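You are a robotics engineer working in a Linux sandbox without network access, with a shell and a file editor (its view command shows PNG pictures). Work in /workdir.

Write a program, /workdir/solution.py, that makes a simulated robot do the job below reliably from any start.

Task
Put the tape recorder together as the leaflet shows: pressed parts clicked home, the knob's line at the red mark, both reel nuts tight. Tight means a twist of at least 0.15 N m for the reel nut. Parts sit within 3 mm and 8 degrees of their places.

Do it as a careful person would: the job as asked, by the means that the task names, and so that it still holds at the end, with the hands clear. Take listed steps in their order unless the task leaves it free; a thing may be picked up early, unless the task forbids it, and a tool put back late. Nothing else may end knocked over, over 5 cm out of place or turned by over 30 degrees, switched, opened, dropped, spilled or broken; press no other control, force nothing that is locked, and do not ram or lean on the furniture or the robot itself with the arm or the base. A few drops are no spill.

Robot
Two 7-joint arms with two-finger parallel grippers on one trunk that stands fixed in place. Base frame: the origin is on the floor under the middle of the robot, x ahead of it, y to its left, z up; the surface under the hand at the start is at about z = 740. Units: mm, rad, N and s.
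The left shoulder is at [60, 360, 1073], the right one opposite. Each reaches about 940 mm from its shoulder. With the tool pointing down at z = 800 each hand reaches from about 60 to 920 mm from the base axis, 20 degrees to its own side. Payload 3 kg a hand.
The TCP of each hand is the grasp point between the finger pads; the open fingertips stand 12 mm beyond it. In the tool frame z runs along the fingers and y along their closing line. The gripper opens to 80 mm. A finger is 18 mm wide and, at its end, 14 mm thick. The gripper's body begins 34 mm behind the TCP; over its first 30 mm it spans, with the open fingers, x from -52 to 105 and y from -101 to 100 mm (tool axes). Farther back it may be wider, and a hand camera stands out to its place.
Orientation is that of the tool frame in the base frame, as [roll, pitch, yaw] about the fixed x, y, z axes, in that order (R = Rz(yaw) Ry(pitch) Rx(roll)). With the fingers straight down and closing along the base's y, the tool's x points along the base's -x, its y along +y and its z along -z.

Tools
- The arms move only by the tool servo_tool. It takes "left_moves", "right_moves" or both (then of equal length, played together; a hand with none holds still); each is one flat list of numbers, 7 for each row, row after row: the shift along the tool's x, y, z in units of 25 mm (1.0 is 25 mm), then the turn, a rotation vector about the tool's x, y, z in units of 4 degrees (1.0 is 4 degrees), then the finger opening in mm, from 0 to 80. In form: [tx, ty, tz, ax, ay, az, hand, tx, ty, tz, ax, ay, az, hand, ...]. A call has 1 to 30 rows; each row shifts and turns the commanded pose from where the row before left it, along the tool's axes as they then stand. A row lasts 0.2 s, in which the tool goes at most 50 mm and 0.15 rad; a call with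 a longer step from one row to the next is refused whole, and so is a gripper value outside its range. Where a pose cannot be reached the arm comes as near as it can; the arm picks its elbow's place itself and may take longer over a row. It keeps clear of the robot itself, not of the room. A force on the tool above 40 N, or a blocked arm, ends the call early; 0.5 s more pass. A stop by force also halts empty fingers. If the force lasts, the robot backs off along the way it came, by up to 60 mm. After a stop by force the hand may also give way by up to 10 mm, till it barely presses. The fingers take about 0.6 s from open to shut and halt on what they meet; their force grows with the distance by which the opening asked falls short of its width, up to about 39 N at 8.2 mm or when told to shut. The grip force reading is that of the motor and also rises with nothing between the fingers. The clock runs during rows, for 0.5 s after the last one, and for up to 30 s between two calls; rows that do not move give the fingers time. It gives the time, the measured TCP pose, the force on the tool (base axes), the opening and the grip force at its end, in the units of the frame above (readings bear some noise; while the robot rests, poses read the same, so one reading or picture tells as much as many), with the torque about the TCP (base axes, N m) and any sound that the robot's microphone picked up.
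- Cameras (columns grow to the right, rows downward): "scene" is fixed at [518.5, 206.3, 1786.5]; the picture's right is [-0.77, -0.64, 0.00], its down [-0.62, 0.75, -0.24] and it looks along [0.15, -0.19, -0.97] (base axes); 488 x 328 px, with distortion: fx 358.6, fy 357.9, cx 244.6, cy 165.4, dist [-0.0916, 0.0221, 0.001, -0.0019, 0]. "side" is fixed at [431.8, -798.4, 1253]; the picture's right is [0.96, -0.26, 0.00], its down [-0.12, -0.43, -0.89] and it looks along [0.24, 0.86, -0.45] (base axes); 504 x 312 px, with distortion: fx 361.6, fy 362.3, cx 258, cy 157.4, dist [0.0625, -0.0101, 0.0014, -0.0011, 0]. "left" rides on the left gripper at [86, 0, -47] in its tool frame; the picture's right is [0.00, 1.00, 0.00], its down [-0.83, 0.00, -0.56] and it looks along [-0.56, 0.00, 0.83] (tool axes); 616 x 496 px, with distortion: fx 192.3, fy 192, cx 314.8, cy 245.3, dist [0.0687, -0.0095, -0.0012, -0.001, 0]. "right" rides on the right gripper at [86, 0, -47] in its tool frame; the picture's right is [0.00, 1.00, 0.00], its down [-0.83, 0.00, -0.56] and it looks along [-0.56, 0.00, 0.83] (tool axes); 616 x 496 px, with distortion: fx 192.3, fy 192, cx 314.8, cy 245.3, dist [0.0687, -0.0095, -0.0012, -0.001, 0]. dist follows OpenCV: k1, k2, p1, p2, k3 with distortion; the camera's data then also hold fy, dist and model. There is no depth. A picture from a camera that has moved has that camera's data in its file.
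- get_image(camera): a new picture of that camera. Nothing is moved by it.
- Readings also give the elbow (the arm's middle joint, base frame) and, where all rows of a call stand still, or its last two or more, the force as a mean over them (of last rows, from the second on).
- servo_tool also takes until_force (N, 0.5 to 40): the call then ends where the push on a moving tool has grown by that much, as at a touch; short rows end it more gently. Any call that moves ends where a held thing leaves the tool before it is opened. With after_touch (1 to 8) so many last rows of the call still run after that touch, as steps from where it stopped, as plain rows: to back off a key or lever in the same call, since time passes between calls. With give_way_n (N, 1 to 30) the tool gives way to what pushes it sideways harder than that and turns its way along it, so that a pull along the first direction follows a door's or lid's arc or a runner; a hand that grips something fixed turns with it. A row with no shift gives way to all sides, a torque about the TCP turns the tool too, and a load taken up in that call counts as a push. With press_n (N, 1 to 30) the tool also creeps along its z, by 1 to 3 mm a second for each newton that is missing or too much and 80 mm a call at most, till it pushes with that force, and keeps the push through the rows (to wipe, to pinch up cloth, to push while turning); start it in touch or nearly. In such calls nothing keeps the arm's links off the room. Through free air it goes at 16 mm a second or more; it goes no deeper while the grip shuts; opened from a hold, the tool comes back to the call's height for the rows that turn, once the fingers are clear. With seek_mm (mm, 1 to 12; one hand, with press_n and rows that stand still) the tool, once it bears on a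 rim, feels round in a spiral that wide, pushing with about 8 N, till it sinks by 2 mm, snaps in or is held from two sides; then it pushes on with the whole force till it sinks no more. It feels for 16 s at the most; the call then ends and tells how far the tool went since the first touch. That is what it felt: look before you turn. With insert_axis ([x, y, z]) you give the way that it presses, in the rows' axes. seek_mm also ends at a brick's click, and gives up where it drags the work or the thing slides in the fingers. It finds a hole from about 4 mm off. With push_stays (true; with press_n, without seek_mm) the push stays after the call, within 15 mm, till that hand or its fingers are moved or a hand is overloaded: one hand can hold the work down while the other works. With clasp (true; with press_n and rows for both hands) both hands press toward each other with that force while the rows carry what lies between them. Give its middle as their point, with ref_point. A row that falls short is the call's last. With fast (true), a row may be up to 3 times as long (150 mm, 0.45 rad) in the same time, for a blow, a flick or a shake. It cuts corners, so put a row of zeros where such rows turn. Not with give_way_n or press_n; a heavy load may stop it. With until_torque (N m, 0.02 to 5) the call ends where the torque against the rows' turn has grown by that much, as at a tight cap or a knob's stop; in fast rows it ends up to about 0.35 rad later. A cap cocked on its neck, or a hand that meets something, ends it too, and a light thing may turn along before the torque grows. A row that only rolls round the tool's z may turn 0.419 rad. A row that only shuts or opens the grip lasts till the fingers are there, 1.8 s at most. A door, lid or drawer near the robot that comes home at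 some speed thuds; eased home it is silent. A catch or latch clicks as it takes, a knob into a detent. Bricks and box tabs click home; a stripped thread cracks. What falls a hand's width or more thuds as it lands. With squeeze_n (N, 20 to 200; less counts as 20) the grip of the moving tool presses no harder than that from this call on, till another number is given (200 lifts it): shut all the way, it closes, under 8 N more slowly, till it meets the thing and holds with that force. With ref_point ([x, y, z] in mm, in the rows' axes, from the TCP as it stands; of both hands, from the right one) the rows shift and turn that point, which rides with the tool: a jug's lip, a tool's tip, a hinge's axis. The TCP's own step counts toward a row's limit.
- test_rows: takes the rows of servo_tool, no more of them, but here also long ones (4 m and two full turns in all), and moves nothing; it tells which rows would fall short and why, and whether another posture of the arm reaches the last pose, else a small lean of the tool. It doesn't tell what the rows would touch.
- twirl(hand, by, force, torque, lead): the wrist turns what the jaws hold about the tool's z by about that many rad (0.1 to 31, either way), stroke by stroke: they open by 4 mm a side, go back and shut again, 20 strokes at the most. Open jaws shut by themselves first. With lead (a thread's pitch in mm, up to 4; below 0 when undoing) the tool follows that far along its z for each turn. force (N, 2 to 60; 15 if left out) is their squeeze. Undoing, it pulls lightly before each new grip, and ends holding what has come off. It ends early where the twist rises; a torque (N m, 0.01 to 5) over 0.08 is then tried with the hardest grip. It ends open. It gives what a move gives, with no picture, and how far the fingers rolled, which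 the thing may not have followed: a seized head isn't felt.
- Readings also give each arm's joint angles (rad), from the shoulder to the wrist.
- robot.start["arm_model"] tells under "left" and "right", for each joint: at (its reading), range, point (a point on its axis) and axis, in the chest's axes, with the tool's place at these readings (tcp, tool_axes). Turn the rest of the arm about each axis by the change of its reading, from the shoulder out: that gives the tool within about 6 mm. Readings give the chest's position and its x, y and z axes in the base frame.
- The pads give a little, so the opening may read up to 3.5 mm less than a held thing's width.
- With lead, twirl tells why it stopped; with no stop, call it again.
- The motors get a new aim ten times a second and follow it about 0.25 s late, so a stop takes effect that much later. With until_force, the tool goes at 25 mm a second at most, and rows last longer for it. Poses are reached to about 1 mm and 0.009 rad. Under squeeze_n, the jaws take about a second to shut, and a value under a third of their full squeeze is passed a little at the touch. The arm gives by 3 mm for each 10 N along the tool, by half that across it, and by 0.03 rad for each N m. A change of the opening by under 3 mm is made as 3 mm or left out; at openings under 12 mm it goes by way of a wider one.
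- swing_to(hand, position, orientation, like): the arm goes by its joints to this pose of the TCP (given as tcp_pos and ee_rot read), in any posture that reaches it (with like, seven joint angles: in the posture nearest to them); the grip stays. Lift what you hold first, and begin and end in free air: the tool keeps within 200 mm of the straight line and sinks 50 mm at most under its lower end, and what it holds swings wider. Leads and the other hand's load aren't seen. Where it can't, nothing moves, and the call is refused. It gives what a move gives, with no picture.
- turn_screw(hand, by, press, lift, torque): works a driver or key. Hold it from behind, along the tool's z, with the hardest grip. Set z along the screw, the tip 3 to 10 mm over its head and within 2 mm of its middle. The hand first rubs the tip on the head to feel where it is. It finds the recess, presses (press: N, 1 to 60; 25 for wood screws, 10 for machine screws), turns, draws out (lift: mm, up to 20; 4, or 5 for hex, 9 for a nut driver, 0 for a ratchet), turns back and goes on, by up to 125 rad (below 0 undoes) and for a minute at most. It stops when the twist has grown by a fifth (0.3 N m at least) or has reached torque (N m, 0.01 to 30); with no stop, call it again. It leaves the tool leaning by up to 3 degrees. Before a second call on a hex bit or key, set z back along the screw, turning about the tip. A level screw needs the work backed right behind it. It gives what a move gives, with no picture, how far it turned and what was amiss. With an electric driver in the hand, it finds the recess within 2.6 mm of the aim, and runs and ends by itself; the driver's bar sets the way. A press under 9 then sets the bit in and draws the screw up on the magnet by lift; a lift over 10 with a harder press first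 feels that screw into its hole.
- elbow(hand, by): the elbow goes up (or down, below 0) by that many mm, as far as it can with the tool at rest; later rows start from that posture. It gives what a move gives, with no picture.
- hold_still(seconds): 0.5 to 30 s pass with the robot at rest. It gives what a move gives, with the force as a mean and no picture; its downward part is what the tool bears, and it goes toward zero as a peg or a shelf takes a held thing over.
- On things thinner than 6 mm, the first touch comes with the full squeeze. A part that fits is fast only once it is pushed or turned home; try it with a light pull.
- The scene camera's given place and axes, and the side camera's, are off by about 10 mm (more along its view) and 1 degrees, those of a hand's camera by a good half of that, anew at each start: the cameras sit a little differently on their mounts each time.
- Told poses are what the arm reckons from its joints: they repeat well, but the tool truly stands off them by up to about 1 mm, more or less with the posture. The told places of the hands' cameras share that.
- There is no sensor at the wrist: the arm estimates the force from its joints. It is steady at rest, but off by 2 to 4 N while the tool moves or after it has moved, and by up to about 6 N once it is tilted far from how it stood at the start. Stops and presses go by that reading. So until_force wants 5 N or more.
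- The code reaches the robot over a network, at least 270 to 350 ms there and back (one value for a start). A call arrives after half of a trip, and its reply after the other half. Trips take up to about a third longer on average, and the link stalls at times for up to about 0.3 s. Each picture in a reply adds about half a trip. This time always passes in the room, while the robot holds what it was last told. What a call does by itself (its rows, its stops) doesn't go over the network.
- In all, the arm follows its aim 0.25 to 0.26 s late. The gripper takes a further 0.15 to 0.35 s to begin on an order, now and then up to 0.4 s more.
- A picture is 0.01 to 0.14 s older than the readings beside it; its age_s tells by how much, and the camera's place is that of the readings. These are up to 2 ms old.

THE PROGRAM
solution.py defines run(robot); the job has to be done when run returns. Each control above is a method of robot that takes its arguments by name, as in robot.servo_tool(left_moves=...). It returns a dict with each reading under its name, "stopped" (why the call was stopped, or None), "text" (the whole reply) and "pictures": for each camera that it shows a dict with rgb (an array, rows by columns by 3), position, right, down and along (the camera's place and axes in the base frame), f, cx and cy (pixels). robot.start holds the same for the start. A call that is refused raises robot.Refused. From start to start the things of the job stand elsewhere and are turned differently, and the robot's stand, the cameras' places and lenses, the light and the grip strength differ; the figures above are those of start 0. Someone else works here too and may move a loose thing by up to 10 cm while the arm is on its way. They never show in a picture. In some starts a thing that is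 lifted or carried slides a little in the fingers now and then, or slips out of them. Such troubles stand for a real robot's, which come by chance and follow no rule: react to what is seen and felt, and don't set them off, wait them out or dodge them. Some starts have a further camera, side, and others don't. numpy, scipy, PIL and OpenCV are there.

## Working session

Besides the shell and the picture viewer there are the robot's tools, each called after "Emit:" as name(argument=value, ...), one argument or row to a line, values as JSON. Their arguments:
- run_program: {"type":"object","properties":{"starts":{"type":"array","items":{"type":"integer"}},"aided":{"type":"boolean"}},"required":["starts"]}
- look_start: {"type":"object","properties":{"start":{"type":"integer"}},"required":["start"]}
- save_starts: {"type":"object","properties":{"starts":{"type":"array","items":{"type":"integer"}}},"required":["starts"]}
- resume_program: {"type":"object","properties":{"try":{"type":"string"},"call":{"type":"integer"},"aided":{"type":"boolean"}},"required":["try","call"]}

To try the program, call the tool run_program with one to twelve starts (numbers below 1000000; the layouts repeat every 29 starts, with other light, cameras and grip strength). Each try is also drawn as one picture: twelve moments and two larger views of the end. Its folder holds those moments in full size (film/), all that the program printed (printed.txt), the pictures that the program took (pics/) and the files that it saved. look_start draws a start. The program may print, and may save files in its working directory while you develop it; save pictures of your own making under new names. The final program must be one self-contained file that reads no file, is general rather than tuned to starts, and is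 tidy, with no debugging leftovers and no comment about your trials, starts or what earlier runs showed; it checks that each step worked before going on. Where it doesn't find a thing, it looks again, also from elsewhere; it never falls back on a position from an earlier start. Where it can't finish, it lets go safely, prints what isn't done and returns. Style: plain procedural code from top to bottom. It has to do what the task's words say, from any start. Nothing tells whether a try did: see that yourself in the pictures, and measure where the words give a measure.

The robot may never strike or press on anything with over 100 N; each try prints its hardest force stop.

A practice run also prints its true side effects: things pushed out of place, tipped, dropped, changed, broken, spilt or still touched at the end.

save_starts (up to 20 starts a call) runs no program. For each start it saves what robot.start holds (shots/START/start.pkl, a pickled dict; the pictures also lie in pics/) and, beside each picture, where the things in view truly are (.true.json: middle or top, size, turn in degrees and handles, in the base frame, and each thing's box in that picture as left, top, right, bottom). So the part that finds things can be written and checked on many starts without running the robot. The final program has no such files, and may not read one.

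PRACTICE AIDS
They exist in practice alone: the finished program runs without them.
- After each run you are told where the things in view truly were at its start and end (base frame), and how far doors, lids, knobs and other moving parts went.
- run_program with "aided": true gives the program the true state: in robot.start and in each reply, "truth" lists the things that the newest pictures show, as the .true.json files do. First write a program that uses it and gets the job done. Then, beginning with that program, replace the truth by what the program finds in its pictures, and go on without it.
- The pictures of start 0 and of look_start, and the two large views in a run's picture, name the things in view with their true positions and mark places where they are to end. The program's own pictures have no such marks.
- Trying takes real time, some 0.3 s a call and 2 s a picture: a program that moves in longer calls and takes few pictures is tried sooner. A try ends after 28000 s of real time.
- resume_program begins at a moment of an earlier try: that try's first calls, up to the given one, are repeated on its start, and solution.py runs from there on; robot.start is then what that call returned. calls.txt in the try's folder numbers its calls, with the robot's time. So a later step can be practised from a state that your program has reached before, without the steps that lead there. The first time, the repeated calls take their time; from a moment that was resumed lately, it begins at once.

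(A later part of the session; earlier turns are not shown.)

View /workdir/dev/m0.png

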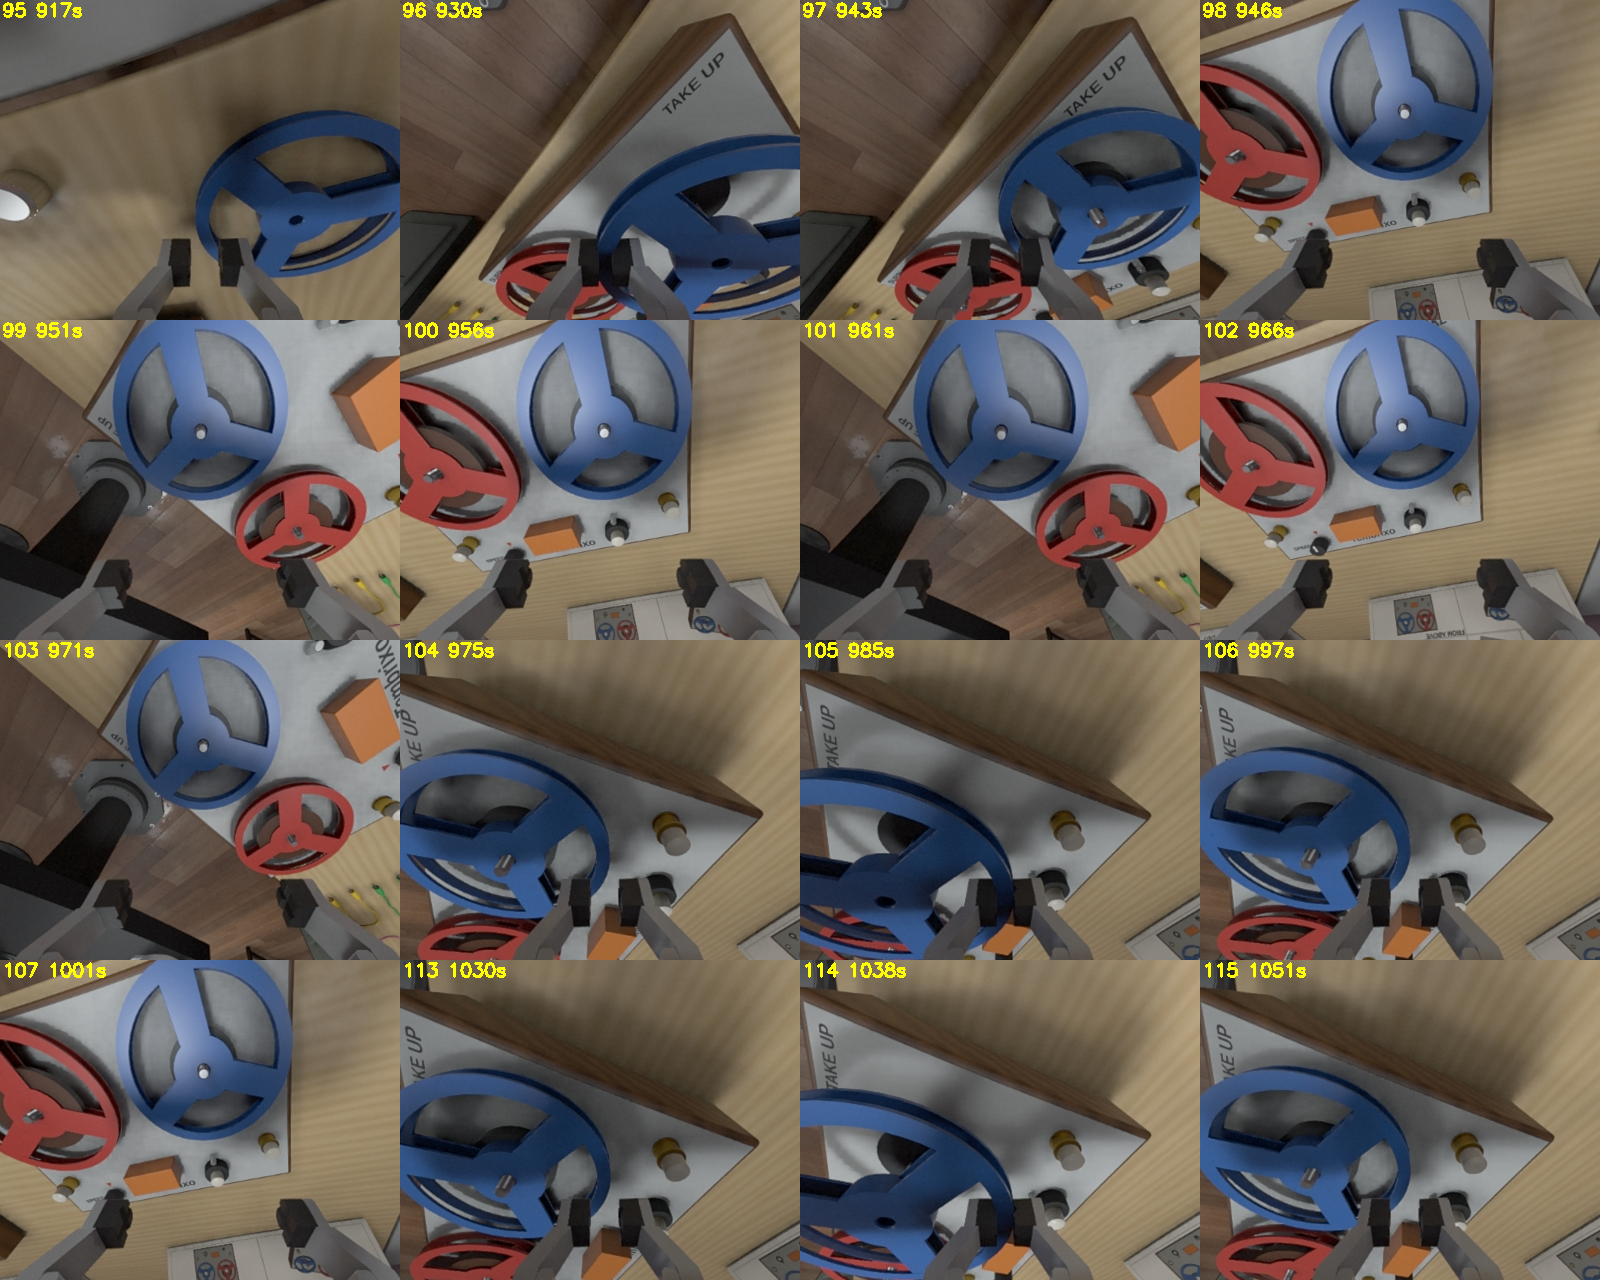

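View /workdir/dev/m.png

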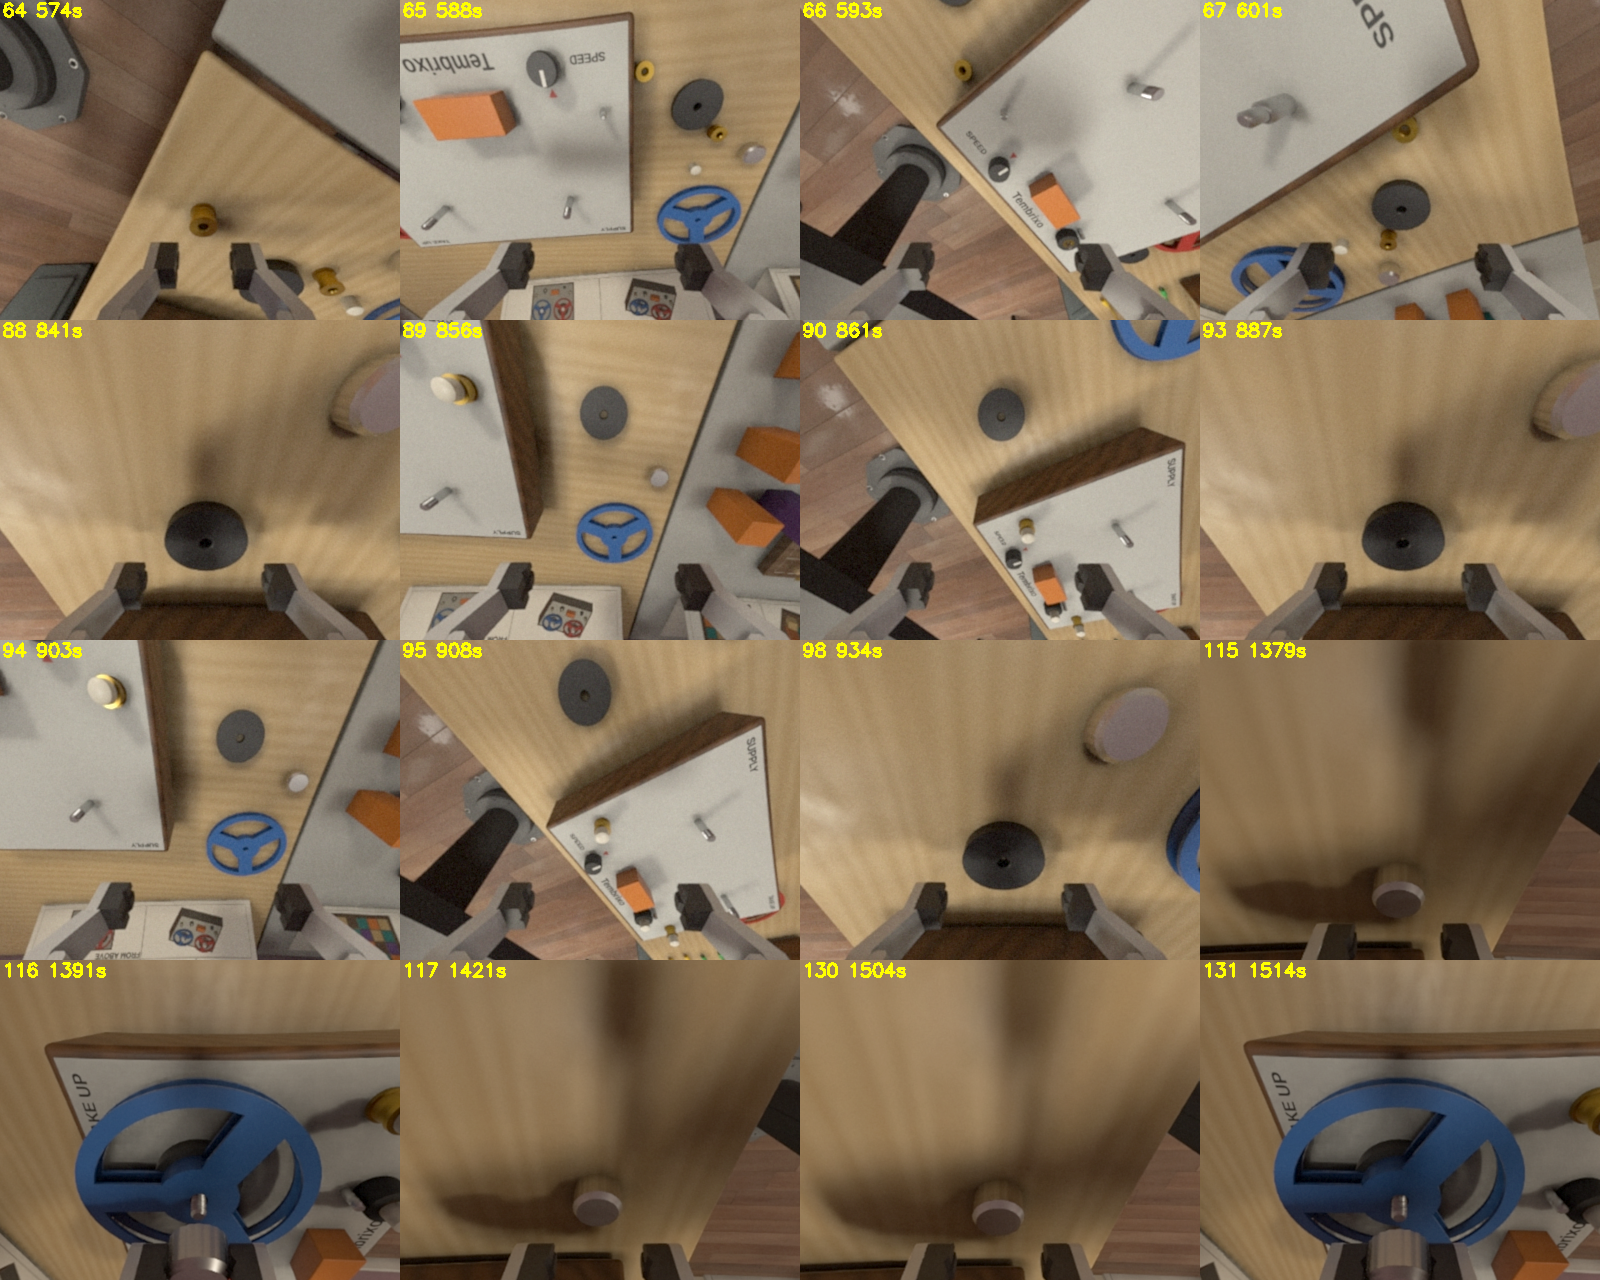

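```bash
cd /workdir; cat src/c_parts.py
```

```text
# ---------------------------------------------------------------- the parts

# Hues as (log red/green, log green/blue) under white light.
HUES = (('wood', 0.18, 0.30), ('plain', 0.04, 0.02), ('brass', 0.26, 0.85), ('orange', 0.60, 0.75), ('orange', 0.60, 0.40),
        ('red', 1.05, 0.08), ('red', 0.55, 0.02), ('green', -0.46, 0.33), ('blue', -0.50, -0.56),
        ('other', -0.8, -0.1), ('other', 0.4, -0.7), ('other', 0.2, 1.45))

# Mixes of red, green and blue that fall off at a part's outline and that shadows on the table hardly change.
CONTRAST = dict(green=(-1, 1.2, 0), orange=(1, -0.7, -0.7), black=(-0.6, -0.3, 0), brass=(0.3, 0.4, -1.2),
                plain=(-0.6, 0, 0.6), red=(0.85, -1, 0), blue=(-0.7, 0, 1))

KINDS = {  # number, hue, length, width, height
    'full reel': (1, 'red', 126, 126, 11.5),
    'empty reel': (1, 'blue', 126, 126, 11.5),
    'reel platter': (2, 'black', 54, 54, 10),
    'head cover': (1, 'orange', 55, 29, 24),
    'head block': (1, 'green', 47, 12, 19),  # its top; the heads stand out 10 mm in front of that
    'pinch roller': (1, 'black', 28, 28, 14),
    'speed knob': (1, 'black', 22, 22, 16),
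    'reel nut': (2, 'plain', 26, 26, 16),
    'guide roller': (2, 'brass', 18, 18, 14),
    'roller cap': (3, 'plain', 14, 14, 11.5),
}
GLOSSY = ('head block', 'reel nut')  # their sides mirror the table, so only the top is looked for
NUT_FACE = 22.4
BLOCK_BASE = 21
HOLLOW = ('head block', 'head cover', 'speed knob', 'reel nut', 'roller cap')  # the others are alike above and below
BOXES = ('head block', 'head cover')
REELS = ('full reel', 'empty reel')
PERIOD = {'head block': 360, 'speed knob': 360, 'head cover': 180, 'full reel': 120, 'empty reel': 120}  # the others look alike all round


def hue_mask(view, hue):
    if 'hues' not in view:
        log = np.log(cv2.GaussianBlur(view['rgb'], (0, 0), 0.6) / S['white'][view['camera']])
        a, b = log[..., 0] - log[..., 1], log[..., 1] - log[..., 2]
        view['hues'] = np.argmin([(a - ha) ** 2 + (b - hb) ** 2 for _, ha, hb in HUES], 0).astype(np.uint8)
        view['dark'] = -log[..., 1]
        warmth = a + b - 0.08 * view['dark']  # shadows are lit by the wooden table
        view['cream'] = np.clip(np.minimum((warmth - 0.03) / 0.05, (0.32 - warmth) / 0.1), 0, 1)
    return view[hue] if hue in ('dark', 'cream') else np.float32([name == hue for name, _, _ in HUES])[view['hues']]


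def hue_on(kind, floor):
    """A cap is paler than the table, but only a little warmer than the deck's plate."""
    return 'cream' if kind == 'roller cap' and floor > TABLE_Z else KINDS[kind][1]


def behind_deck(view, points):
    place = camera_pose(view)[0]
    hidden = np.zeros(points.shape[:-1], bool)
    for z in (DECK_Z - 40, DECK_Z - 20, DECK_Z - 1):
        share = (z - points[..., 2:]) / (place[2] - points[..., 2:])
        through = points[..., :2] + share * (place[:2] - points[..., :2])
        hidden |= (share[..., 0] > 0) & (np.abs(to_deck(S['deck'], through)) < CASE).all(-1)
    return hidden


def survey_maps(views, cells, heights, hues):
    """Per cell and hue, how surely an upright piece of that hue spans the given heights there; nearer views count more."""
    maps = {name: np.zeros(cells.shape[:-1], np.float32) for name in (*hues, 'weight')}
    for view in views:
        points = [at_height(cells, z) for z in heights]
        pixels = [project(view, p) for p in points]
        weight = in_sight(view, points[0]) * in_sight(view, points[-1]) * ~behind_deck(view, points[0])
        weight = weight * (250 / np.linalg.norm(points[0] - view['told'], axis=-1)) ** 4
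        for hue in hues:
            maps[hue] += weight * np.min([sample(hue_mask(view, hue), p) for p in pixels], 0)
        maps['weight'] += weight
    return {name: m if name == 'weight' else m / (maps['weight'] + 1e-6) for name, m in maps.items()}


def mean_over(image, mask):
    return cv2.filter2D(image, -1, (mask / mask.sum()).astype(np.float32))


def match_kind(kind, views, cells, floor):
    """Score (0 to 1) and heading of an upright part of this kind at each cell."""
    _, _, length, width, height = KINDS[kind]
    hue, step = hue_on(kind, floor), cells[1, 0, 0] - cells[0, 0, 0]
    length = NUT_FACE if kind == 'reel nut' else length
    heights = [floor + height] if kind in ('roller cap', *GLOSSY, *REELS) else [floor + 1, floor + height]
    maps = survey_maps(views, cells, heights, {hue, 'dark', 'wood', 'plain', 'brass'})
    span = step * np.ceil((length * 0.6 + 10) / step)
    local = grid((-span, -span), (span, span), step)
    radius, sector = np.linalg.norm(local, axis=-1), bearing(local.T).T // 45 % 8
    best, headings = np.zeros(cells.shape[:2], np.float32), np.zeros(cells.shape[:2])
    for angle in np.arange(0, 180, 7.5) if kind in BOXES else [0]:
        out = np.max(np.abs(turned(local, -angle)) - [length / 2, width / 2], -1) if kind in BOXES else radius - length / 2
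        inside, border = out < -1.5, (out > 1.5) & (out < 7)
        if kind in REELS:
            inside &= (radius > 55) | (radius < 20)
        if kind == 'pinch roller':
            inside &= radius > 7.5
        darker = mean_over(maps['dark'], inside) - np.sort([mean_over(maps['dark'], border & (sector == k)) for k in range(8)], 0)[5]
        if hue == 'black':
            hub = np.minimum(3 * mean_over(maps['brass'], radius < 6.5), 1)
            score = np.clip(darker / 0.7, 0, 1) * np.minimum(0.3 + 2 * mean_over(maps['plain'], inside), 1)
            score *= 0.4 + 0.6 * (hub if kind == 'pinch roller' else 1 - hub)
        elif hue == 'plain' and floor > TABLE_Z:  # on the grey plate only the round edge shows
            edges = [mean_over(maps['dark'], (sector == k) & (out < -0.5) & (out > -4))
                     - mean_over(maps['dark'], (sector == k) & (out > 0.5) & (out < 4)) for k in range(8)]
            score = 0.75 * np.tanh(np.sort(np.abs(edges), 0)[1] / 0.1) * mean_over(maps[hue], inside)
            score *= np.abs(deck_gap(S['deck'], cells)) > length / 2 + 8
        else:
            score = mean_over(maps[hue], inside) * (1 - mean_over(maps[hue], border)) ** 2
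            score *= darker < 0.3 if hue == 'plain' else 1.2 if kind in BOXES else 1
        if kind == 'head block':
            score *= np.minimum(0.4 + 4 * mean_over(maps['plain'], border & (np.abs(turned(local, -angle)[..., 0]) < 20)), 1)
        score *= (0.5 + 0.5 * mean_over(maps['wood'], border)) * (maps['weight'] > 0.01)
        headings[score > best] = angle
        best = np.maximum(best, score)
    return best, headings


def leaned(points, kind, lean):
    """Points of an upright part after it has tipped about its own x axis; at +90 its top points to -y."""
    _, _, _, width, height = KINDS[kind]
    width = BLOCK_BASE if kind == 'head block' else width
    turn = Rotation.from_euler('x', lean, degrees=True)
    return turn.apply(points - np.array([0, 0, height / 2])) + [0, 0, (width if lean % 180 else height) / 2]


def hull_points(kind, lean):
    """Corner points of a part that stands at the origin; an upright block's heads are on its -y side."""
    _, _, length, width, height = KINDS[kind]
    if kind in BOXES:
        rim = grid((-1, -1), (1, 1), 2).reshape(-1, 2) * [length / 2, (BLOCK_BASE if kind == 'head block' and lean else width) / 2]
    else:
        rim = heading(np.arange(0, 360, 10)).T * length / 2
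    if kind == 'reel nut' and not lean:
        return np.concatenate([at_height(rim * NUT_FACE / length, height), at_height(rim * 0.95, height - 3.4)])
    points = leaned(np.concatenate([at_height(rim, z) for z in (0, height)]), kind, lean)
    return points[points[:, 2] > 10] if kind in GLOSSY and (kind in BOXES or lean == 180) else points


def placed(points, pose, floor):
    return at_height(pose[:2] + turned(points[:, :2], pose[2]), floor + points[:, 2])


def pixels_per_mm(view, point):
    place, axes = camera_pose(view)
    return view['K'][0, 0] / max((point - place) @ axes[2], 50)


def outline_edges(view, points, pose, floor, hue, reach):
    """Along a part's outline in a view: its own points, the nearest edges' pixels, their normals per mm and their strengths."""
    pixels = project(view, placed(points, pose, floor))
    if in_sight(view, placed(points, pose, floor)).mean() < 0.3 or pixels.min() < -200:
        return None
    corners = cv2.convexHull(pixels.astype(np.float32), returnPoints=False)[:, 0]
    corners = np.r_[corners, corners[0]]
    run = np.r_[0, np.cumsum(np.linalg.norm(np.diff(pixels[corners], axis=0), axis=1))]
    along = np.linspace(0, run[-1], 72, endpoint=False)
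    own = np.stack([np.interp(along, run, points[corners, i]) for i in range(3)], 1)
    world = placed(own, pose, floor)
    here = project(view, world)
    normal = (np.roll(here, -1, 0) - np.roll(here, 1, 0))[:, ::-1] * [1, -1]
    normal /= np.linalg.norm(normal, axis=1)[:, None] * np.sign(((here - here.mean(0)) * normal).sum())
    zoom = np.clip(0.8 * pixels_per_mm(view, world.mean(0)), 1, 2)
    steps = np.arange(-reach - 2, reach + 2.1, 0.25)
    across = here[:, None] + zoom * steps[:, None] * normal[:, None]
    rgb = sample(view['rgb'], across) / S['white'][view['camera']]
    if hue is None:
        change = np.log(rgb[:, :-8] / rgb[:, 8:])
        fall = 0.6 * np.hypot(change[..., 1], 2 * (change[..., 2] - change[..., 0]))
    elif hue == 'cream':
        profile = 0.25 * sample(hue_mask(view, hue), across)
        fall = profile[:, :-8] - profile[:, 8:]
    else:
        profile = rgb @ CONTRAST[hue] / (rgb[..., 1] if hue == 'plain' else np.percentile(rgb[:, -1, 1], 70))
        fall = profile[:, :-8] - profile[:, 8:]
    peak = (fall * np.exp(-(steps[4:-4] / (1.5 * reach)) ** 2))[:, 4:-4].argmax(1) + 4
    before, top, after = (fall[np.arange(len(peak)), peak + k] for k in (-3, 0, 3))
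    offset = steps[peak + 4] + np.clip(0.375 * (before - after) / np.minimum(before - 2 * top + after, -1e-6), -1, 1)
    strength = np.clip(top / 0.06 - 0.3, 0, 1) * (top > before) * (top > after)
    seen = in_sight(view, world) & ~behind_deck(view, world + [0, 0, 2])
    edges = own, here + zoom * offset[:, None] * normal, normal / zoom, strength
    return [e[seen] for e in edges] if seen.sum() > 20 else None


def fit_outline(kind, views, pose, floor, reaches=(5, 3, 2), lean=0, face=None):
    """Moves a pose till the part's outline lies on the edges in the views; also gives the share of the outline that does."""
    points, hue = (hull_points(kind, lean), hue_on(kind, floor)) if face is None else (face, None)
    views = sorted(views, key=lambda v: np.linalg.norm(v['told'] - [*pose[:2], floor]))
    for reach in reaches:
        edges = [(v, *e) for v in views if (e := outline_edges(v, points, pose, floor, hue, reach))][:4]
        if not edges:
            return pose.copy(), 0.0
        views, strength = [e[0] for e in edges], np.concatenate([e[4] for e in edges])

        def misses(x):
            # x[3] is the width by which blur seems to swell or shrink the outline
            return np.concatenate([((project(v, placed(own, x, floor)) - at) * normal).sum(1) + x[3] for v, own, at, normal, _ in edges])

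        start = np.r_[pose, 0]
        stiffness = [0.05, 0.05, 0.02 if kind in BOXES or lean % 180 else 10, 1.5]
        x = least_squares(lambda x: np.r_[misses(x) * strength, (x - start) * stiffness], start, loss='cauchy', f_scale=reach / 4).x
        pose = x[:3]
    return pose, float(np.mean(strength * (np.abs(misses(x * [1, 1, 1, 0.5])) < 1.2)))


def spoke_heading(kind, views, centre, floor):
    cells = centre + np.arange(40, 50)[:, None, None] * heading(np.arange(360)).T
    maps = survey_maps(views, cells, [floor + 1, floor + KINDS[kind][4]], {KINDS[kind][1]})
    values, seen = maps[KINDS[kind][1]].mean(0), (maps['weight'] > 0.01).all(0)
    folded = (values * seen).reshape(3, 120).sum(0) / np.maximum(seen.reshape(3, 120).sum(0), 1)
    return np.degrees(np.angle(folded @ np.exp(3j * np.radians(np.arange(120))))) / 3


def line_heading(views, centre, floor):
    """The heading of the pale line on the knob's top: a blurred bar is fitted to it on the gloss round it."""
    z = floor + KINDS['speed knob'][4]
    views = [v for v in views if in_sight(v, at_height(centre, z))]
    view = min(views, key=lambda v: np.linalg.norm(v['told'] - at_height(centre, z)))
    shade = np.exp(-hue_mask(view, 'dark'))

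    def pixels_of(pose, points):
        return project(view, at_height(from_deck(pose, points), z))

    def misses(x, pixels, gloss):
        corners = pixels_of(x, [(0, -1.2), (11, -1.2), (11, 1.2), (0, 1.2)])
        normals = (np.roll(corners, -1, 0) - corners)[:, ::-1] * [1, -1]
        depths = ((pixels[:, None] - corners) * normals).sum(-1) / np.linalg.norm(normals, axis=1)
        basis, seen = np.c_[np.prod(1 + np.tanh(depths * np.sign(depths.mean()) / x[3]), 1), gloss], sample(shade, pixels)
        left = basis @ np.linalg.lstsq(basis, seen, rcond=None)[0] - seen
        return np.r_[left / seen.std(), (x - start) * [0.3, 0.3, 0.02, 1]]

    strips = grid((2, -2.2), (8.5, 2.2), 0.55)[:, [0, 4, 8]]
    poses = [np.r_[centre + shift, angle] for shift in grid((-1.5, -1.5), (1.5, 1.5), 0.75).reshape(-1, 2) for angle in range(0, 360, 5)]
    shades = sample(shade, project(view, at_height([from_deck(pose, strips) for pose in poses], z)))
    x = start = np.r_[poses[np.percentile(shades[..., 1] - shades[..., ::2].max(-1), 25, axis=1).argmax()], 1.8]
    local = grid((-3, -4), (9, 4), 0.4).reshape(-1, 2)
    local = local[np.linalg.norm(local, axis=1) < 8.7]
    gloss = np.c_[np.ones(len(local)), local, local ** 2, local.prod(1)]
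    for _ in range(2):
        x = least_squares(misses, x, x_scale=[1, 1, 5, 1], args=(pixels_of(x, local), gloss)).x
    return x[2]


def read_heading(kind, views, pose, floor):
    """The heading of a reel's spoke, of the knob's line, or of the block's length with its heads on the right."""
    if kind in REELS:
        return spoke_heading(kind, views, pose[:2], floor)
    if kind == 'speed knob':
        return line_heading(views, pose[:2], floor)
    if kind == 'head block':
        spots = pose[:2] + turned(grid((-20, -10), (20, 10), 2)[:, [0, -1]], pose[2])
        maps = survey_maps(views, spots, [floor + KINDS[kind][4] - 3], {'plain', 'dark'})
        chrome = maps['plain'].mean(0) + 3 * maps['dark'].std(0)
        return pose[2] + (180 if chrome[1] > chrome[0] else 0)
    return pose[2]


def is_taken(kind, xy, others, floor):
    """Whether a part of this kind at these places would stand inside one of the others."""
    return np.any([np.linalg.norm(xy - other['pose'][:2], axis=-1) < (KINDS[kind][3] + KINDS[other['kind']][3]) / 2 - 4
                   for other in others if other['floor'] + KINDS[other['kind']][4] > floor + 1], 0)


def likely_places(kind, views, low, high, others, floor, number):
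    """Where a part of this kind shows best within a rectangle and clear of the others, as (score, rough pose)."""
    _, _, length, width, _ = KINDS[kind]
    cells = grid(np.asarray(low) - length / 2 - 8, np.asarray(high) + length / 2 + 8, 2.0)
    score, headings = match_kind(kind, views, cells, floor)
    score *= ((cells >= low) & (cells <= high)).all(-1) & ((deck_gap(S['deck'], cells) < 0) == (floor >= DECK_Z))
    score *= ~is_taken(kind, cells, others, floor)
    places = []
    while len(places) < number and score.max() > 0.1:
        at = np.unravel_index(score.argmax(), score.shape)
        places.append((float(score[at]), np.r_[cells[at], headings[at]]))
        score[np.linalg.norm(cells - cells[at], axis=-1) < max(width, 0.6 * length) * 0.9] = 0
    return places


def fit_upright(kind, views, pose, floor):
    pose, support = fit_outline(kind, views, np.r_[pose[:2], read_heading(kind, views, pose, floor)], floor)
    return np.r_[pose[:2], read_heading(kind, views, pose, floor)], support


def find_kind(kind, views, low, high, others, number=1):
    """The likeliest upright parts of a kind on the table, best first, as (score, pose)."""
    found = []
    for score, rough in likely_places(kind, views, low, high, others, TABLE_Z, number + 2):
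        pose, support = fit_upright(kind, views, rough, TABLE_Z)
        found.append((np.sqrt(score * support), pose))
    return sorted(found, key=lambda f: -f[0])[:number]


def underside_shows(kind, views, pose, floor, lean):
    """Whether the views show the dark hollow or holes of a part's underside where this stance would have them."""
    ring = heading(np.arange(0, 360, 20)).T
    if kind == 'head cover':
        rim = grid((-20, -13.5), (20, 13.5), 4.5)[:, [0, -1]].reshape(-1, 2)
        hole = rim * 0.7
    elif kind == 'head block':
        hole, rim = (np.concatenate([r * ring + [x, 0] for x in (-16, 16)]) for r in (1.2, 5))
    else:
        hole, rim = (share * KINDS[kind][2] * ring for share in (0.11, 0.36))
    shades = [[sample(hue_mask(view, 'dark'), project(view, placed(leaned(at_height(xy, 0), kind, lean), pose, floor)))
               for xy in (hole, rim)] for view in views]
    depths = [np.percentile(inner - outer, 70) for inner, outer in shades]
    note('underside', kind, lean, np.round(depths, 2))
    return np.mean(depths) > 0.17


def read_ribs(views, centre, floor):
    """How clearly (0 to 1) the views show the ribs of a nut that lies on its side, and the heading across them."""
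    cells, moment = at_height(grid(centre - 4, centre + 4, 0.5), floor + 24.5), 0
    for view in views:
        along_x, along_y = np.gradient(sample(hue_mask(view, 'dark'), project(view, cells)), 0.5)
        moment += np.mean((along_x + 1j * along_y) ** 2) / len(views)
    return min(np.sqrt(abs(moment)) / 0.15, 1), np.degrees(np.angle(moment)) / 2


def patch_pose(hue, views, near, floor):
    """The middle and the heading of the largest patch of a hue round a place, or that place if there is none."""
    cells = grid(near[:2] - 60, near[:2] + 60, 1.5)
    patch = ndimage.binary_closing(survey_maps(views, cells, [floor + 19], {hue})[hue] > 0.7, iterations=3)
    labels = ndimage.label(ndimage.binary_opening(patch, iterations=2))[0]
    if not labels.any():
        return near
    middle, size, angle = cv2.minAreaRect(cells[labels == np.bincount(labels[labels > 0]).argmax()].astype(np.float32))
    return np.r_[middle, angle + (90 if size[1] > size[0] else 0)]


def read_stances(kind, views, rough, floor):
    """The ways in which a part that may have fallen could stand, as (support, pose, lean); 90 stands for either side."""
    _, _, length, _, height = KINDS[kind]
    hue = hue_on(kind, floor)
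    score, rough = (likely_places(kind, views, rough[:2] - 12, rough[:2] + 12, [], floor, 1) + [(0, rough)])[0]
    if kind in BOXES:
        rough = patch_pose(hue, views, rough, floor)
    unsure = length > 3 * height or kind == 'reel nut' and floor > TABLE_Z  # shadows and reflections mislead the rough place
    starts = [rough + [*shift, 0] for shift in (grid((-1, -1), (1, 1), 1).reshape(-1, 2) * length / 7 if unsure else [(0, 0)])]
    if hue == 'plain':
        faces = [at_height(heading(np.arange(0, 360, 10)).T * width / 2, height) for width in (min(NUT_FACE, length), length)]
        fits = [[fit_outline(kind, views, start, floor, (4, 2, 2) if unsure else (6, 4, 2), face=face) for start in starts] for face in faces]
    else:
        fits = [fit_upright(kind, views, start, floor) for start in starts], [fit_outline(kind, views, rough, floor, lean=180)]
    upright, inverted = (max(group, key=lambda fit: fit[1]) for group in fits)
    stances = [(upright[1], upright[0], 0)]
    if kind in HOLLOW:
        hollow = inverted[1] > 0.6 and underside_shows(kind, views, inverted[0], floor, 180)
        stances.append((inverted[1] + (0.2 if hollow else -0.2), inverted[0], 180))
    if kind == 'reel nut':
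        ribs, angle = read_ribs(views, rough[:2], floor)
        stances.append((ribs * score, np.r_[fit_outline(kind, views, np.r_[rough[:2], angle], floor, lean=90)[0][:2], angle], 90))
    elif length < 3 * height:
        fits = [fit_outline(kind, views, np.r_[rough[:2], angle], floor, (7, 4, 2), 90)
                for angle in ([rough[2]] if kind in BOXES else range(0, 180, 30))]
        stances += [(support, pose, 90) for pose, support in fits]
    note('stances', kind, [(round(s, 2), l) for s, _, l in stances])
    return stances
```

```bash
cd /workdir/dev; cat off.py; cat ../src/b_cam.py; cat trace.py; cat lg.sh
```

```text
import sys,glob,json,pickle,time,re
sys.path.insert(0,'/workdir/dev')
def source(*names):
    g={}
    exec(compile(''.join(open(f).read() for f in sorted(glob.glob('/workdir/src/[a-z]_*.py')) if not names or f.split('/')[-1][0] in names),'sol','exec'),g); return g
import numpy as np, cv2
from scipy.spatial.transform import Rotation
np.set_printoptions(precision=2,suppress=True,linewidth=200)
def picture(f):
    c=json.load(open(f[:-4]+'.json')); c['rgb']=cv2.imread(f)[:,:,::-1].copy(); return c
def truth(n):
    th={}
    for f in glob.glob(f'/workdir/shots/{n%29}/pics/*.true.json'):
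        for t in json.load(open(f))['things']: th[(t['name'],tuple(t['centre']))]=t
    return list(th.values())
def survey_set(G,d):
    S=G['S']; log=pickle.load(open(d+'/log.pkl','rb')); S['mount']={h:np.zeros(6) for h in G['HANDS']}; S['shift']={}
    V={}; st=pickle.load(open(f"/workdir/shots/{d.split('start')[-1]}/start.pkl",'rb'))
    for h in G['HANDS']:
        V[h]=[G['make_view'](h,picture(f),r) for f,r in zip(sorted(glob.glob(d+f'/pics/*_{h}.png')),[st]+[e['r1'] for e in log])]
    return V,truth(int(d.split('start')[-1]))
def calibrated(G,d):
    V,T=survey_set(G,d); mount,ds=pickle.load(open('/workdir/dev/cal017.pkl','rb'))[d]; G['S']['mount']=mount
    G['S']['cast']={h:np.zeros(3) for h in V}
    return V,T,ds
def calibrated(G,d):
    V,T=survey_set(G,d); mount,ds=pickle.load(open('/workdir/dev/cal017.pkl','rb'))[d]; S=G['S']; S['mount']=mount; S['white']={}
    for h in V: G['balance_white'](h,V[h],ds[h])
    S['deck']=G['face_deck'](V['left']+V['right'],(ds['left']+ds['right'])/2)
    return V,T,ds
def overlay(G,v,kind,pose,floor,half=40,z=4,reach=3,points=None):
    c=G['project'](v,np.r_[pose[:2],floor+8]); x0,y0=(c-half).astype(int)
    im=np.clip(v['rgb'][:,:,::-1]/150,0,1.7)**0.7*170; im=cv2.warpAffine(im.astype(np.uint8),np.float32([[z,0,-x0*z],[0,z,-y0*z]]),(int(2*half*z),int(2*half*z)),flags=cv2.INTER_CUBIC)
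    e=G['outline_edges'](v,G['hull_points'](kind,0) if points is None else points,pose,floor,G['KINDS'][kind][1],reach)
    if e:
        for p,q,s in zip(G['project'](v,G['placed'](e[0],pose,floor)),e[1],e[3]):
            cv2.circle(im,tuple(((p-[x0,y0])*z).round().astype(int)),1,(0,0,255),-1); cv2.circle(im,tuple(((q-[x0,y0])*z).round().astype(int)),1,(255,255,0) if s>.5 else (255,0,0),-1)
    return im
def sheet(ims,cols,f='/workdir/dev/m.png'):
    ims=list(ims)
    while len(ims)%cols: ims.append(ims[0]*0)
    cv2.imwrite(f,np.vstack([np.hstack(ims[i:i+cols]) for i in range(0,len(ims),cols)]))
def run_views(G,d):
    """views of a dev run, in order; each carries 'rec'"""
    recs=[]
    with open(d+'/views.pkl','rb') as f:
        while True:
            try: recs.append(pickle.load(f))
            except EOFError: break
    files=sorted([f for f in glob.glob(d+'/pics/*.png') if re.search(r'/(\d+)_(left|right)\.png$',f)],key=lambda f:int(f.split('/')[-1].split('_')[0]))
    files=files[len(files)-len(recs):]
    for r,f in zip(recs,files):
        assert r['camera'] in f.split('/')[-1],(f,r['camera']); r['file']=f
    return recs
def load_view(G,r):
    S=G['S']; S['mount']=dict(r['mount']); S['white']=dict(r['white']); S['deck']=r['deck']; S['decks']=r['decks']
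    return G['make_view'](r['camera'],picture(r['file']),r['now'])
def true_pose(G,t):
    k=t['name']; c=np.array(t['centre'][:2],float)+(4.5*G['heading'](t['yaw']+90) if k=='head block' else 0)
    return np.r_[c,t['yaw']+(90 if k in ('speed knob',*G['REELS']) else 0)]


# ---------------------------------------------------------------- cameras

CAMERA_SEAT = np.array([86, 0, -47.3])


def make_view(camera, picture, readings):
    """A picture with its told pose and, for a hand's camera, the pose and opening of that hand."""
    view = dict(camera=camera, told=np.array(picture['position'], float), dist=np.array(picture['dist'], float),
                axes=np.array([picture['right'], picture['down'], picture['along']], float),
                K=np.array([[picture['f'], 0, picture['cx']], [0, picture['fy'], picture['cy']], [0, 0, 1]]),
                rgb=cv2.GaussianBlur(picture['rgb'].astype(np.float32), (0, 0), 0.7) + 6)
    if camera in HANDS:
        view['tcp'], view['tool'] = tool_pose(camera, readings)
        view['opening'] = readings[camera + '_grip_width']
        view['told'] = view['tcp'] + view['tool'] @ CAMERA_SEAT
    return view


def tool_pose(hand, readings):
    return np.array(readings[hand + '_tcp_pos'], float), Rotation.from_euler('xyz', readings[hand + '_ee_rot']).as_matrix()


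def camera_pose(view, mount=None):
    if view['camera'] not in HANDS:
        return view['told'], view['axes']
    mount = S['mount'][view['camera']] if mount is None else mount
    place = view['told'] + mount[:3] @ view['axes']
    return place, Rotation.from_rotvec(mount[3:] / 100).as_matrix().T @ view['axes']


def project(view, points):
    """Pixels of points; those far outside the field of view get a place off the picture."""
    place, axes = camera_pose(view)
    q = (np.asarray(points, float) - place) @ axes.T
    ahead = q[..., 2] > 0.4 * np.linalg.norm(q, axis=-1)
    x, y = (np.where(ahead, q[..., i] / np.maximum(q[..., 2], 1e-6), -2.4) for i in (0, 1))
    k1, k2, p1, p2, k3 = view['dist']
    r2 = x * x + y * y
    scale = np.where(ahead, 1 + r2 * (k1 + r2 * (k2 + r2 * k3)), 1)
    bent = np.stack([x * scale + 2 * p1 * x * y + p2 * (r2 + 2 * x * x), y * scale + p1 * (r2 + 2 * y * y) + 2 * p2 * x * y], -1)
    return bent * np.diag(view['K'])[:2] + view['K'][:2, 2]


def sight_lines(view, pixels):
    flat = cv2.undistortPointsIter(np.asarray(pixels, float).reshape(-1, 1, 2), view['K'], view['dist'], None, None, (3, 40, 1e-8))
    return np.c_[flat.reshape(-1, 2), np.ones(len(flat))]


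def in_sight(view, points):
    """Whether points lie in the picture and are not hidden by the hand's own fingers or body."""
    pixels = project(view, points)
    seen = ((pixels > 2) & (pixels < np.array(view['rgb'].shape[1::-1]) - 3)).all(-1)
    if view['camera'] in HANDS:
        eye, q = ((p - view['tcp']) @ view['tool'] for p in (camera_pose(view)[0], points))
        crossing = eye + (q - eye) * ((eye[0] - 11) / np.maximum(eye[0] - q[..., :1], 1e-6))
        aside, ahead = np.abs(crossing[..., 1]) - view['opening'] / 2, crossing[..., 2]
        hidden = (ahead < 16) & (aside > -1.5) & (aside < 20 + 1.3 * np.maximum(-3 - ahead, 0)) | (ahead < -25)
        seen &= ~((q[..., 0] < 11) & hidden)
    return seen


def sample(image, pixels):
    flat = pixels.reshape(-1, 2).astype(np.float32)
    flat = np.concatenate([flat, np.zeros((-len(flat) % 1000, 2), np.float32)]).reshape(-1, 1000, 2)
    values = cv2.remap(image, flat, None, cv2.INTER_LINEAR, borderMode=cv2.BORDER_REPLICATE)
    return values.reshape(-1, *image.shape[2:])[:pixels[..., 0].size].reshape(pixels.shape[:-1] + image.shape[2:])


def grid(low, high, step):
    return np.stack(np.meshgrid(*(np.arange(a, b + step / 2, step) for a, b in zip(low, high)), indexing='ij'), -1)


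# ---------------------------------------------------------------- the deck

def search_deck(views):
    """Rough pose (x, y, heading of u) of the grey plate anywhere in front of the robot, or None."""
    step = 5.0
    cells = grid((400, -600), (1200, 600), step)
    total, count = np.zeros(cells.shape[:2], np.float32), np.zeros(cells.shape[:2], np.float32)
    for view in views:
        log = np.log(sample(view['rgb'], project(view, at_height(cells, DECK_Z))))
        seen = in_sight(view, at_height(cells, DECK_Z))
        if not seen.any():
            continue
        warmth = log[..., 0] - log[..., 2]
        plate = (warmth < np.percentile(warmth[seen], 80) - 0.3) & (log[..., 2] > np.percentile(log[..., 2][seen], 98) - 0.5)
        total += seen * (2.0 * plate - 1)
        count += seen
    evidence = total / (count + 0.5)
    best = (0.35, None)
    for angle in np.arange(-180, 0, 3.0):
        out = np.max(np.abs(turned(grid((-210, -210), (210, 210), step), -angle)) - PLATE, axis=-1)
        inside, border = out < -5, (out > 5) & (out < 30)
        score = cv2.filter2D(evidence, -1, (inside / inside.sum() - border / border.sum()).astype(np.float32) / 2)
        if score.max() > best[0]:
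            best = (score.max(), np.r_[cells.reshape(-1, 2)[score.argmax()], angle])
    return best[1]


def plate_edges(view, deck, reach):
    """Points of the plate's edges within reach pixels of where they should be: sight line, axis, side, pixels per mm."""
    found = []
    for axis in (0, 1):
        for side in (-1, 1):
            uv = np.zeros((int(PLATE[1 - axis] / 2) - 2, 2))
            uv[:, 1 - axis] = np.linspace(6 - PLATE[1 - axis], PLATE[1 - axis] - 6, len(uv))
            uv[:, axis] = side * PLATE[axis]
            spots = [at_height(from_deck(deck, uv + d), DECK_Z) for d in (0, np.eye(2)[1 - axis], side * np.eye(2)[axis])]
            here, along, out = (project(view, p) for p in spots)
            seen = in_sight(view, spots[0]) & in_sight(view, spots[2])
            if not seen.any():
                continue
            here, along, out = here[seen], (along - here)[seen], (out - here)[seen]
            normal = along[:, ::-1] * [1, -1] / np.linalg.norm(along, axis=1)[:, None]
            gain = (normal * out).sum(1)
            normal *= np.sign(gain)[:, None]
            steps = np.arange(-reach - 2, reach + 2.1, 0.25)
            profile = sample(view['rgb'], here[:, None] + steps[:, None] * normal[:, None]) @ [-0.5, 0, 1]
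            fall = profile[:, :-8] - profile[:, 8:]
            peak = fall[:, 4:-4].argmax(1) + 4
            before, top, after = (fall[np.arange(len(peak)), peak + k] for k in (-3, 0, 3))
            good = (top > 10) & (top > before) & (top > after)
            if good.any():
                offset = steps[peak + 4] + 0.375 * (before - after) / np.minimum(before - 2 * top + after, -1e-6)
                lines = sight_lines(view, (here + offset[:, None] * normal)[good])
                found.append(np.c_[lines, np.tile([axis, side], (len(lines), 1)), np.abs(gain[good])])
    return np.concatenate(found) if found else np.zeros((0, 6))


def edge_errors(view, edges, deck, mount):
    place, axes = camera_pose(view, mount)
    rays = edges[:, :3] @ axes
    uv = to_deck(deck, place[:2] + rays[:, :2] * ((DECK_Z - place[2]) / rays[:, 2])[:, None])
    axis = edges[:, 3].astype(int)
    return (uv[np.arange(len(uv)), axis] * edges[:, 4] - PLATE[axis]) * edges[:, 5]


def calibrate(hand, sets, reaches):
    """Fits the camera's true seat on the hand to sets of (views, deck pose); gives the deck poses and the median error."""
    x = np.concatenate([S['mount'][hand]] + [deck for _, deck in sets])
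    for reach in reaches:
        edges = [(6 + 3 * i, view, plate_edges(view, x[6 + 3 * i:9 + 3 * i], reach))
                 for i, (views, _) in enumerate(sets) for view in views]

        def errors(x):
            return np.concatenate([edge_errors(view, e, x[i:i + 3], x[:6]) for i, view, e in edges] + [x[:6] / 30])

        fit = least_squares(errors, x, loss='cauchy', f_scale=max(0.4, reach / 8))
        x = fit.x
        S['mount'][hand] = x[:6]
    return x[6:].reshape(-1, 3), np.median(np.abs(fit.fun))


def fit_deck(views, deck, reaches):
    """Refines a deck pose; gives None unless edges of both directions bear it out."""
    for reach in reaches:
        edges = [(view, plate_edges(view, deck, reach)) for view in views]

        def errors(x, start=deck):
            return np.concatenate([edge_errors(view, e, x, None) for view, e in edges] + [(x - start) * [0.02, 0.02, 0.05]])

        fit = least_squares(errors, deck, loss='cauchy', f_scale=max(0.4, reach / 8))
        deck = fit.x
    axis = np.concatenate([e[:, 3] for _, e in edges])[np.abs(fit.fun[:-3]) < 0.6]
    return deck if min((axis == 0).sum(), (axis == 1).sum()) >= 15 else None


def balance_white(hand, views, deck):
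    """The grey plate gives the camera's colour cast and its level of brightness."""
    spots = at_height(from_deck(deck, grid(20 - PLATE, PLATE - 20, 10).reshape(-1, 2)), DECK_Z)
    rgb = np.concatenate([sample(v['rgb'], project(v, spots))[in_sight(v, spots)] for v in views])
    S['white'][hand] = (np.median(rgb / rgb[:, 1:2], 0) * np.percentile(rgb[:, 1], 75)).astype(np.float32)


def face_deck(views, deck):
    """The plate's outline fits both ways round; the red mark tells front from back."""
    def redness(pose):
        spots = at_height(from_deck(pose, RED_MARK + grid((-4, -4), (4, 4), 1).reshape(-1, 2)), DECK_Z)
        colours = [sample(v['rgb'], project(v, spots)) for v in views if in_sight(v, spots).all()]
        return max([np.ptp(np.log(c[:, 0] / c[:, 1])) for c in colours], default=0.15)

    return max((deck, deck + [0, 0, 180]), key=redness)


# ---- development only
import pickle, time
T0 = time.time()
LOG = open('log.txt', 'w'); np.set_printoptions(precision=2, suppress=True, linewidth=200)
def note(*a):
    print('%.0f' % S['now']['time'], *a, file=LOG, flush=True)
def trace(rows, options):
    r = S['now']; S['calls'] = S.get('calls', 0) + 1
    extra = [l for l in r['text'].split('\n') if not l.startswith(('time', 'left_', 'right_', 'chest', 'left joints', 'right joints', 'stops so', 'truth'))]
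    print('   .', r['time'], options or '', *['%s p%s F%s w%s' % (h[0], r[h + '_tcp_pos'], r[h + '_force'], r[h + '_grip_width']) for h in rows], *extra, file=LOG, flush=True)
def look(hand):
    r = S['robot'].get_image(camera=hand); S['truth'] = r.get('truth'); S['npic'] = S.get('npic', 0) + 1
    v = make_view(hand, r['pictures'][hand], S['now'])
    with open('views.pkl', 'ab') as f:
        pickle.dump(dict(t=S['now']['time'], camera=hand, now={k: x for k, x in S['now'].items() if k.startswith(hand)}, truth=S['truth'], mount=dict(S['mount']), white=dict(S['white']), deck=S.get('deck'), decks=dict(S['decks'])), f)
    return v
def snapshot(hand):
    look(hand)
def truth_error(part, pose):
    ts = [t for t in S.get('truth') or [] if t['name'] == part['kind']]
    if not ts: return ''
    t = min(ts, key=lambda t: np.hypot(*(pose[:2] - t['centre'][:2]))); k = part['kind']
    c = np.array(t['centre'][:2]) + (4.5 * heading(t['yaw'] + 90) if k == 'head block' else 0)
    a = wrap(pose[2] - t['yaw'] - (90 if k in ('speed knob', *REELS) else 0), 0, 120 if k in REELS else 180 if k == 'head cover' else 360) if k in PERIOD else 0
    return 'TRUTH err %s %.1f tilt %s z %s' % ((pose[:2] - c).round(1), a, t['tilt'], t['centre'][2])
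def in_hand(part, hold):
    h = hold['hand']; a = S['aim'][h]['yaw'] - hold['turn']
    note('in hand', part['kind'], truth_error(part, np.r_[tcp(h)[:2] - turned(hold['offset'], a), a]), 'expected z', round(bottom_of(hold) + (9 if part['kind'] == 'head block' else KINDS[part['kind']][4] / 2), 1))
def keep():
    S['kept'] = S.get('kept', 0) + 1; note('real', round(time.time() - T0), 'cpu', round(time.process_time()), 'calls', S.get('calls'), 'pics', S.get('npic'))
    pickle.dump({k: v for k, v in S.items() if k not in ('robot', 'now', 'truth', 'survey')}, open('state%d.pkl' % S['kept'], 'wb')); note('keep', S['kept'])
_run = run
def run(robot):
    try:
        _run(robot)
    except Exception:
        import traceback; traceback.print_exc(file=LOG); LOG.flush(); print(traceback.format_exc()[-300:])
#!/bin/sh
# usage: lg.sh run [from] [to] ; compact log
awk -v a=${2:-0} -v b=${3:-99999} '/^   \./{ if (/stopped|out of reach|heard/ && !/until_force|press_n/ && $2>=a && $2<=b) print; next} $1>=a && $1<=b' /workdir/runs/$1/log.txt | grep -v 'deck check\| real \| keep \| found \|underside\| aimed ' | sed 's/np.float[0-9]*//g; s/array//g; s/TRUTH err/E/; s/  */ /g' | cut -c1-${W:-150}
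```

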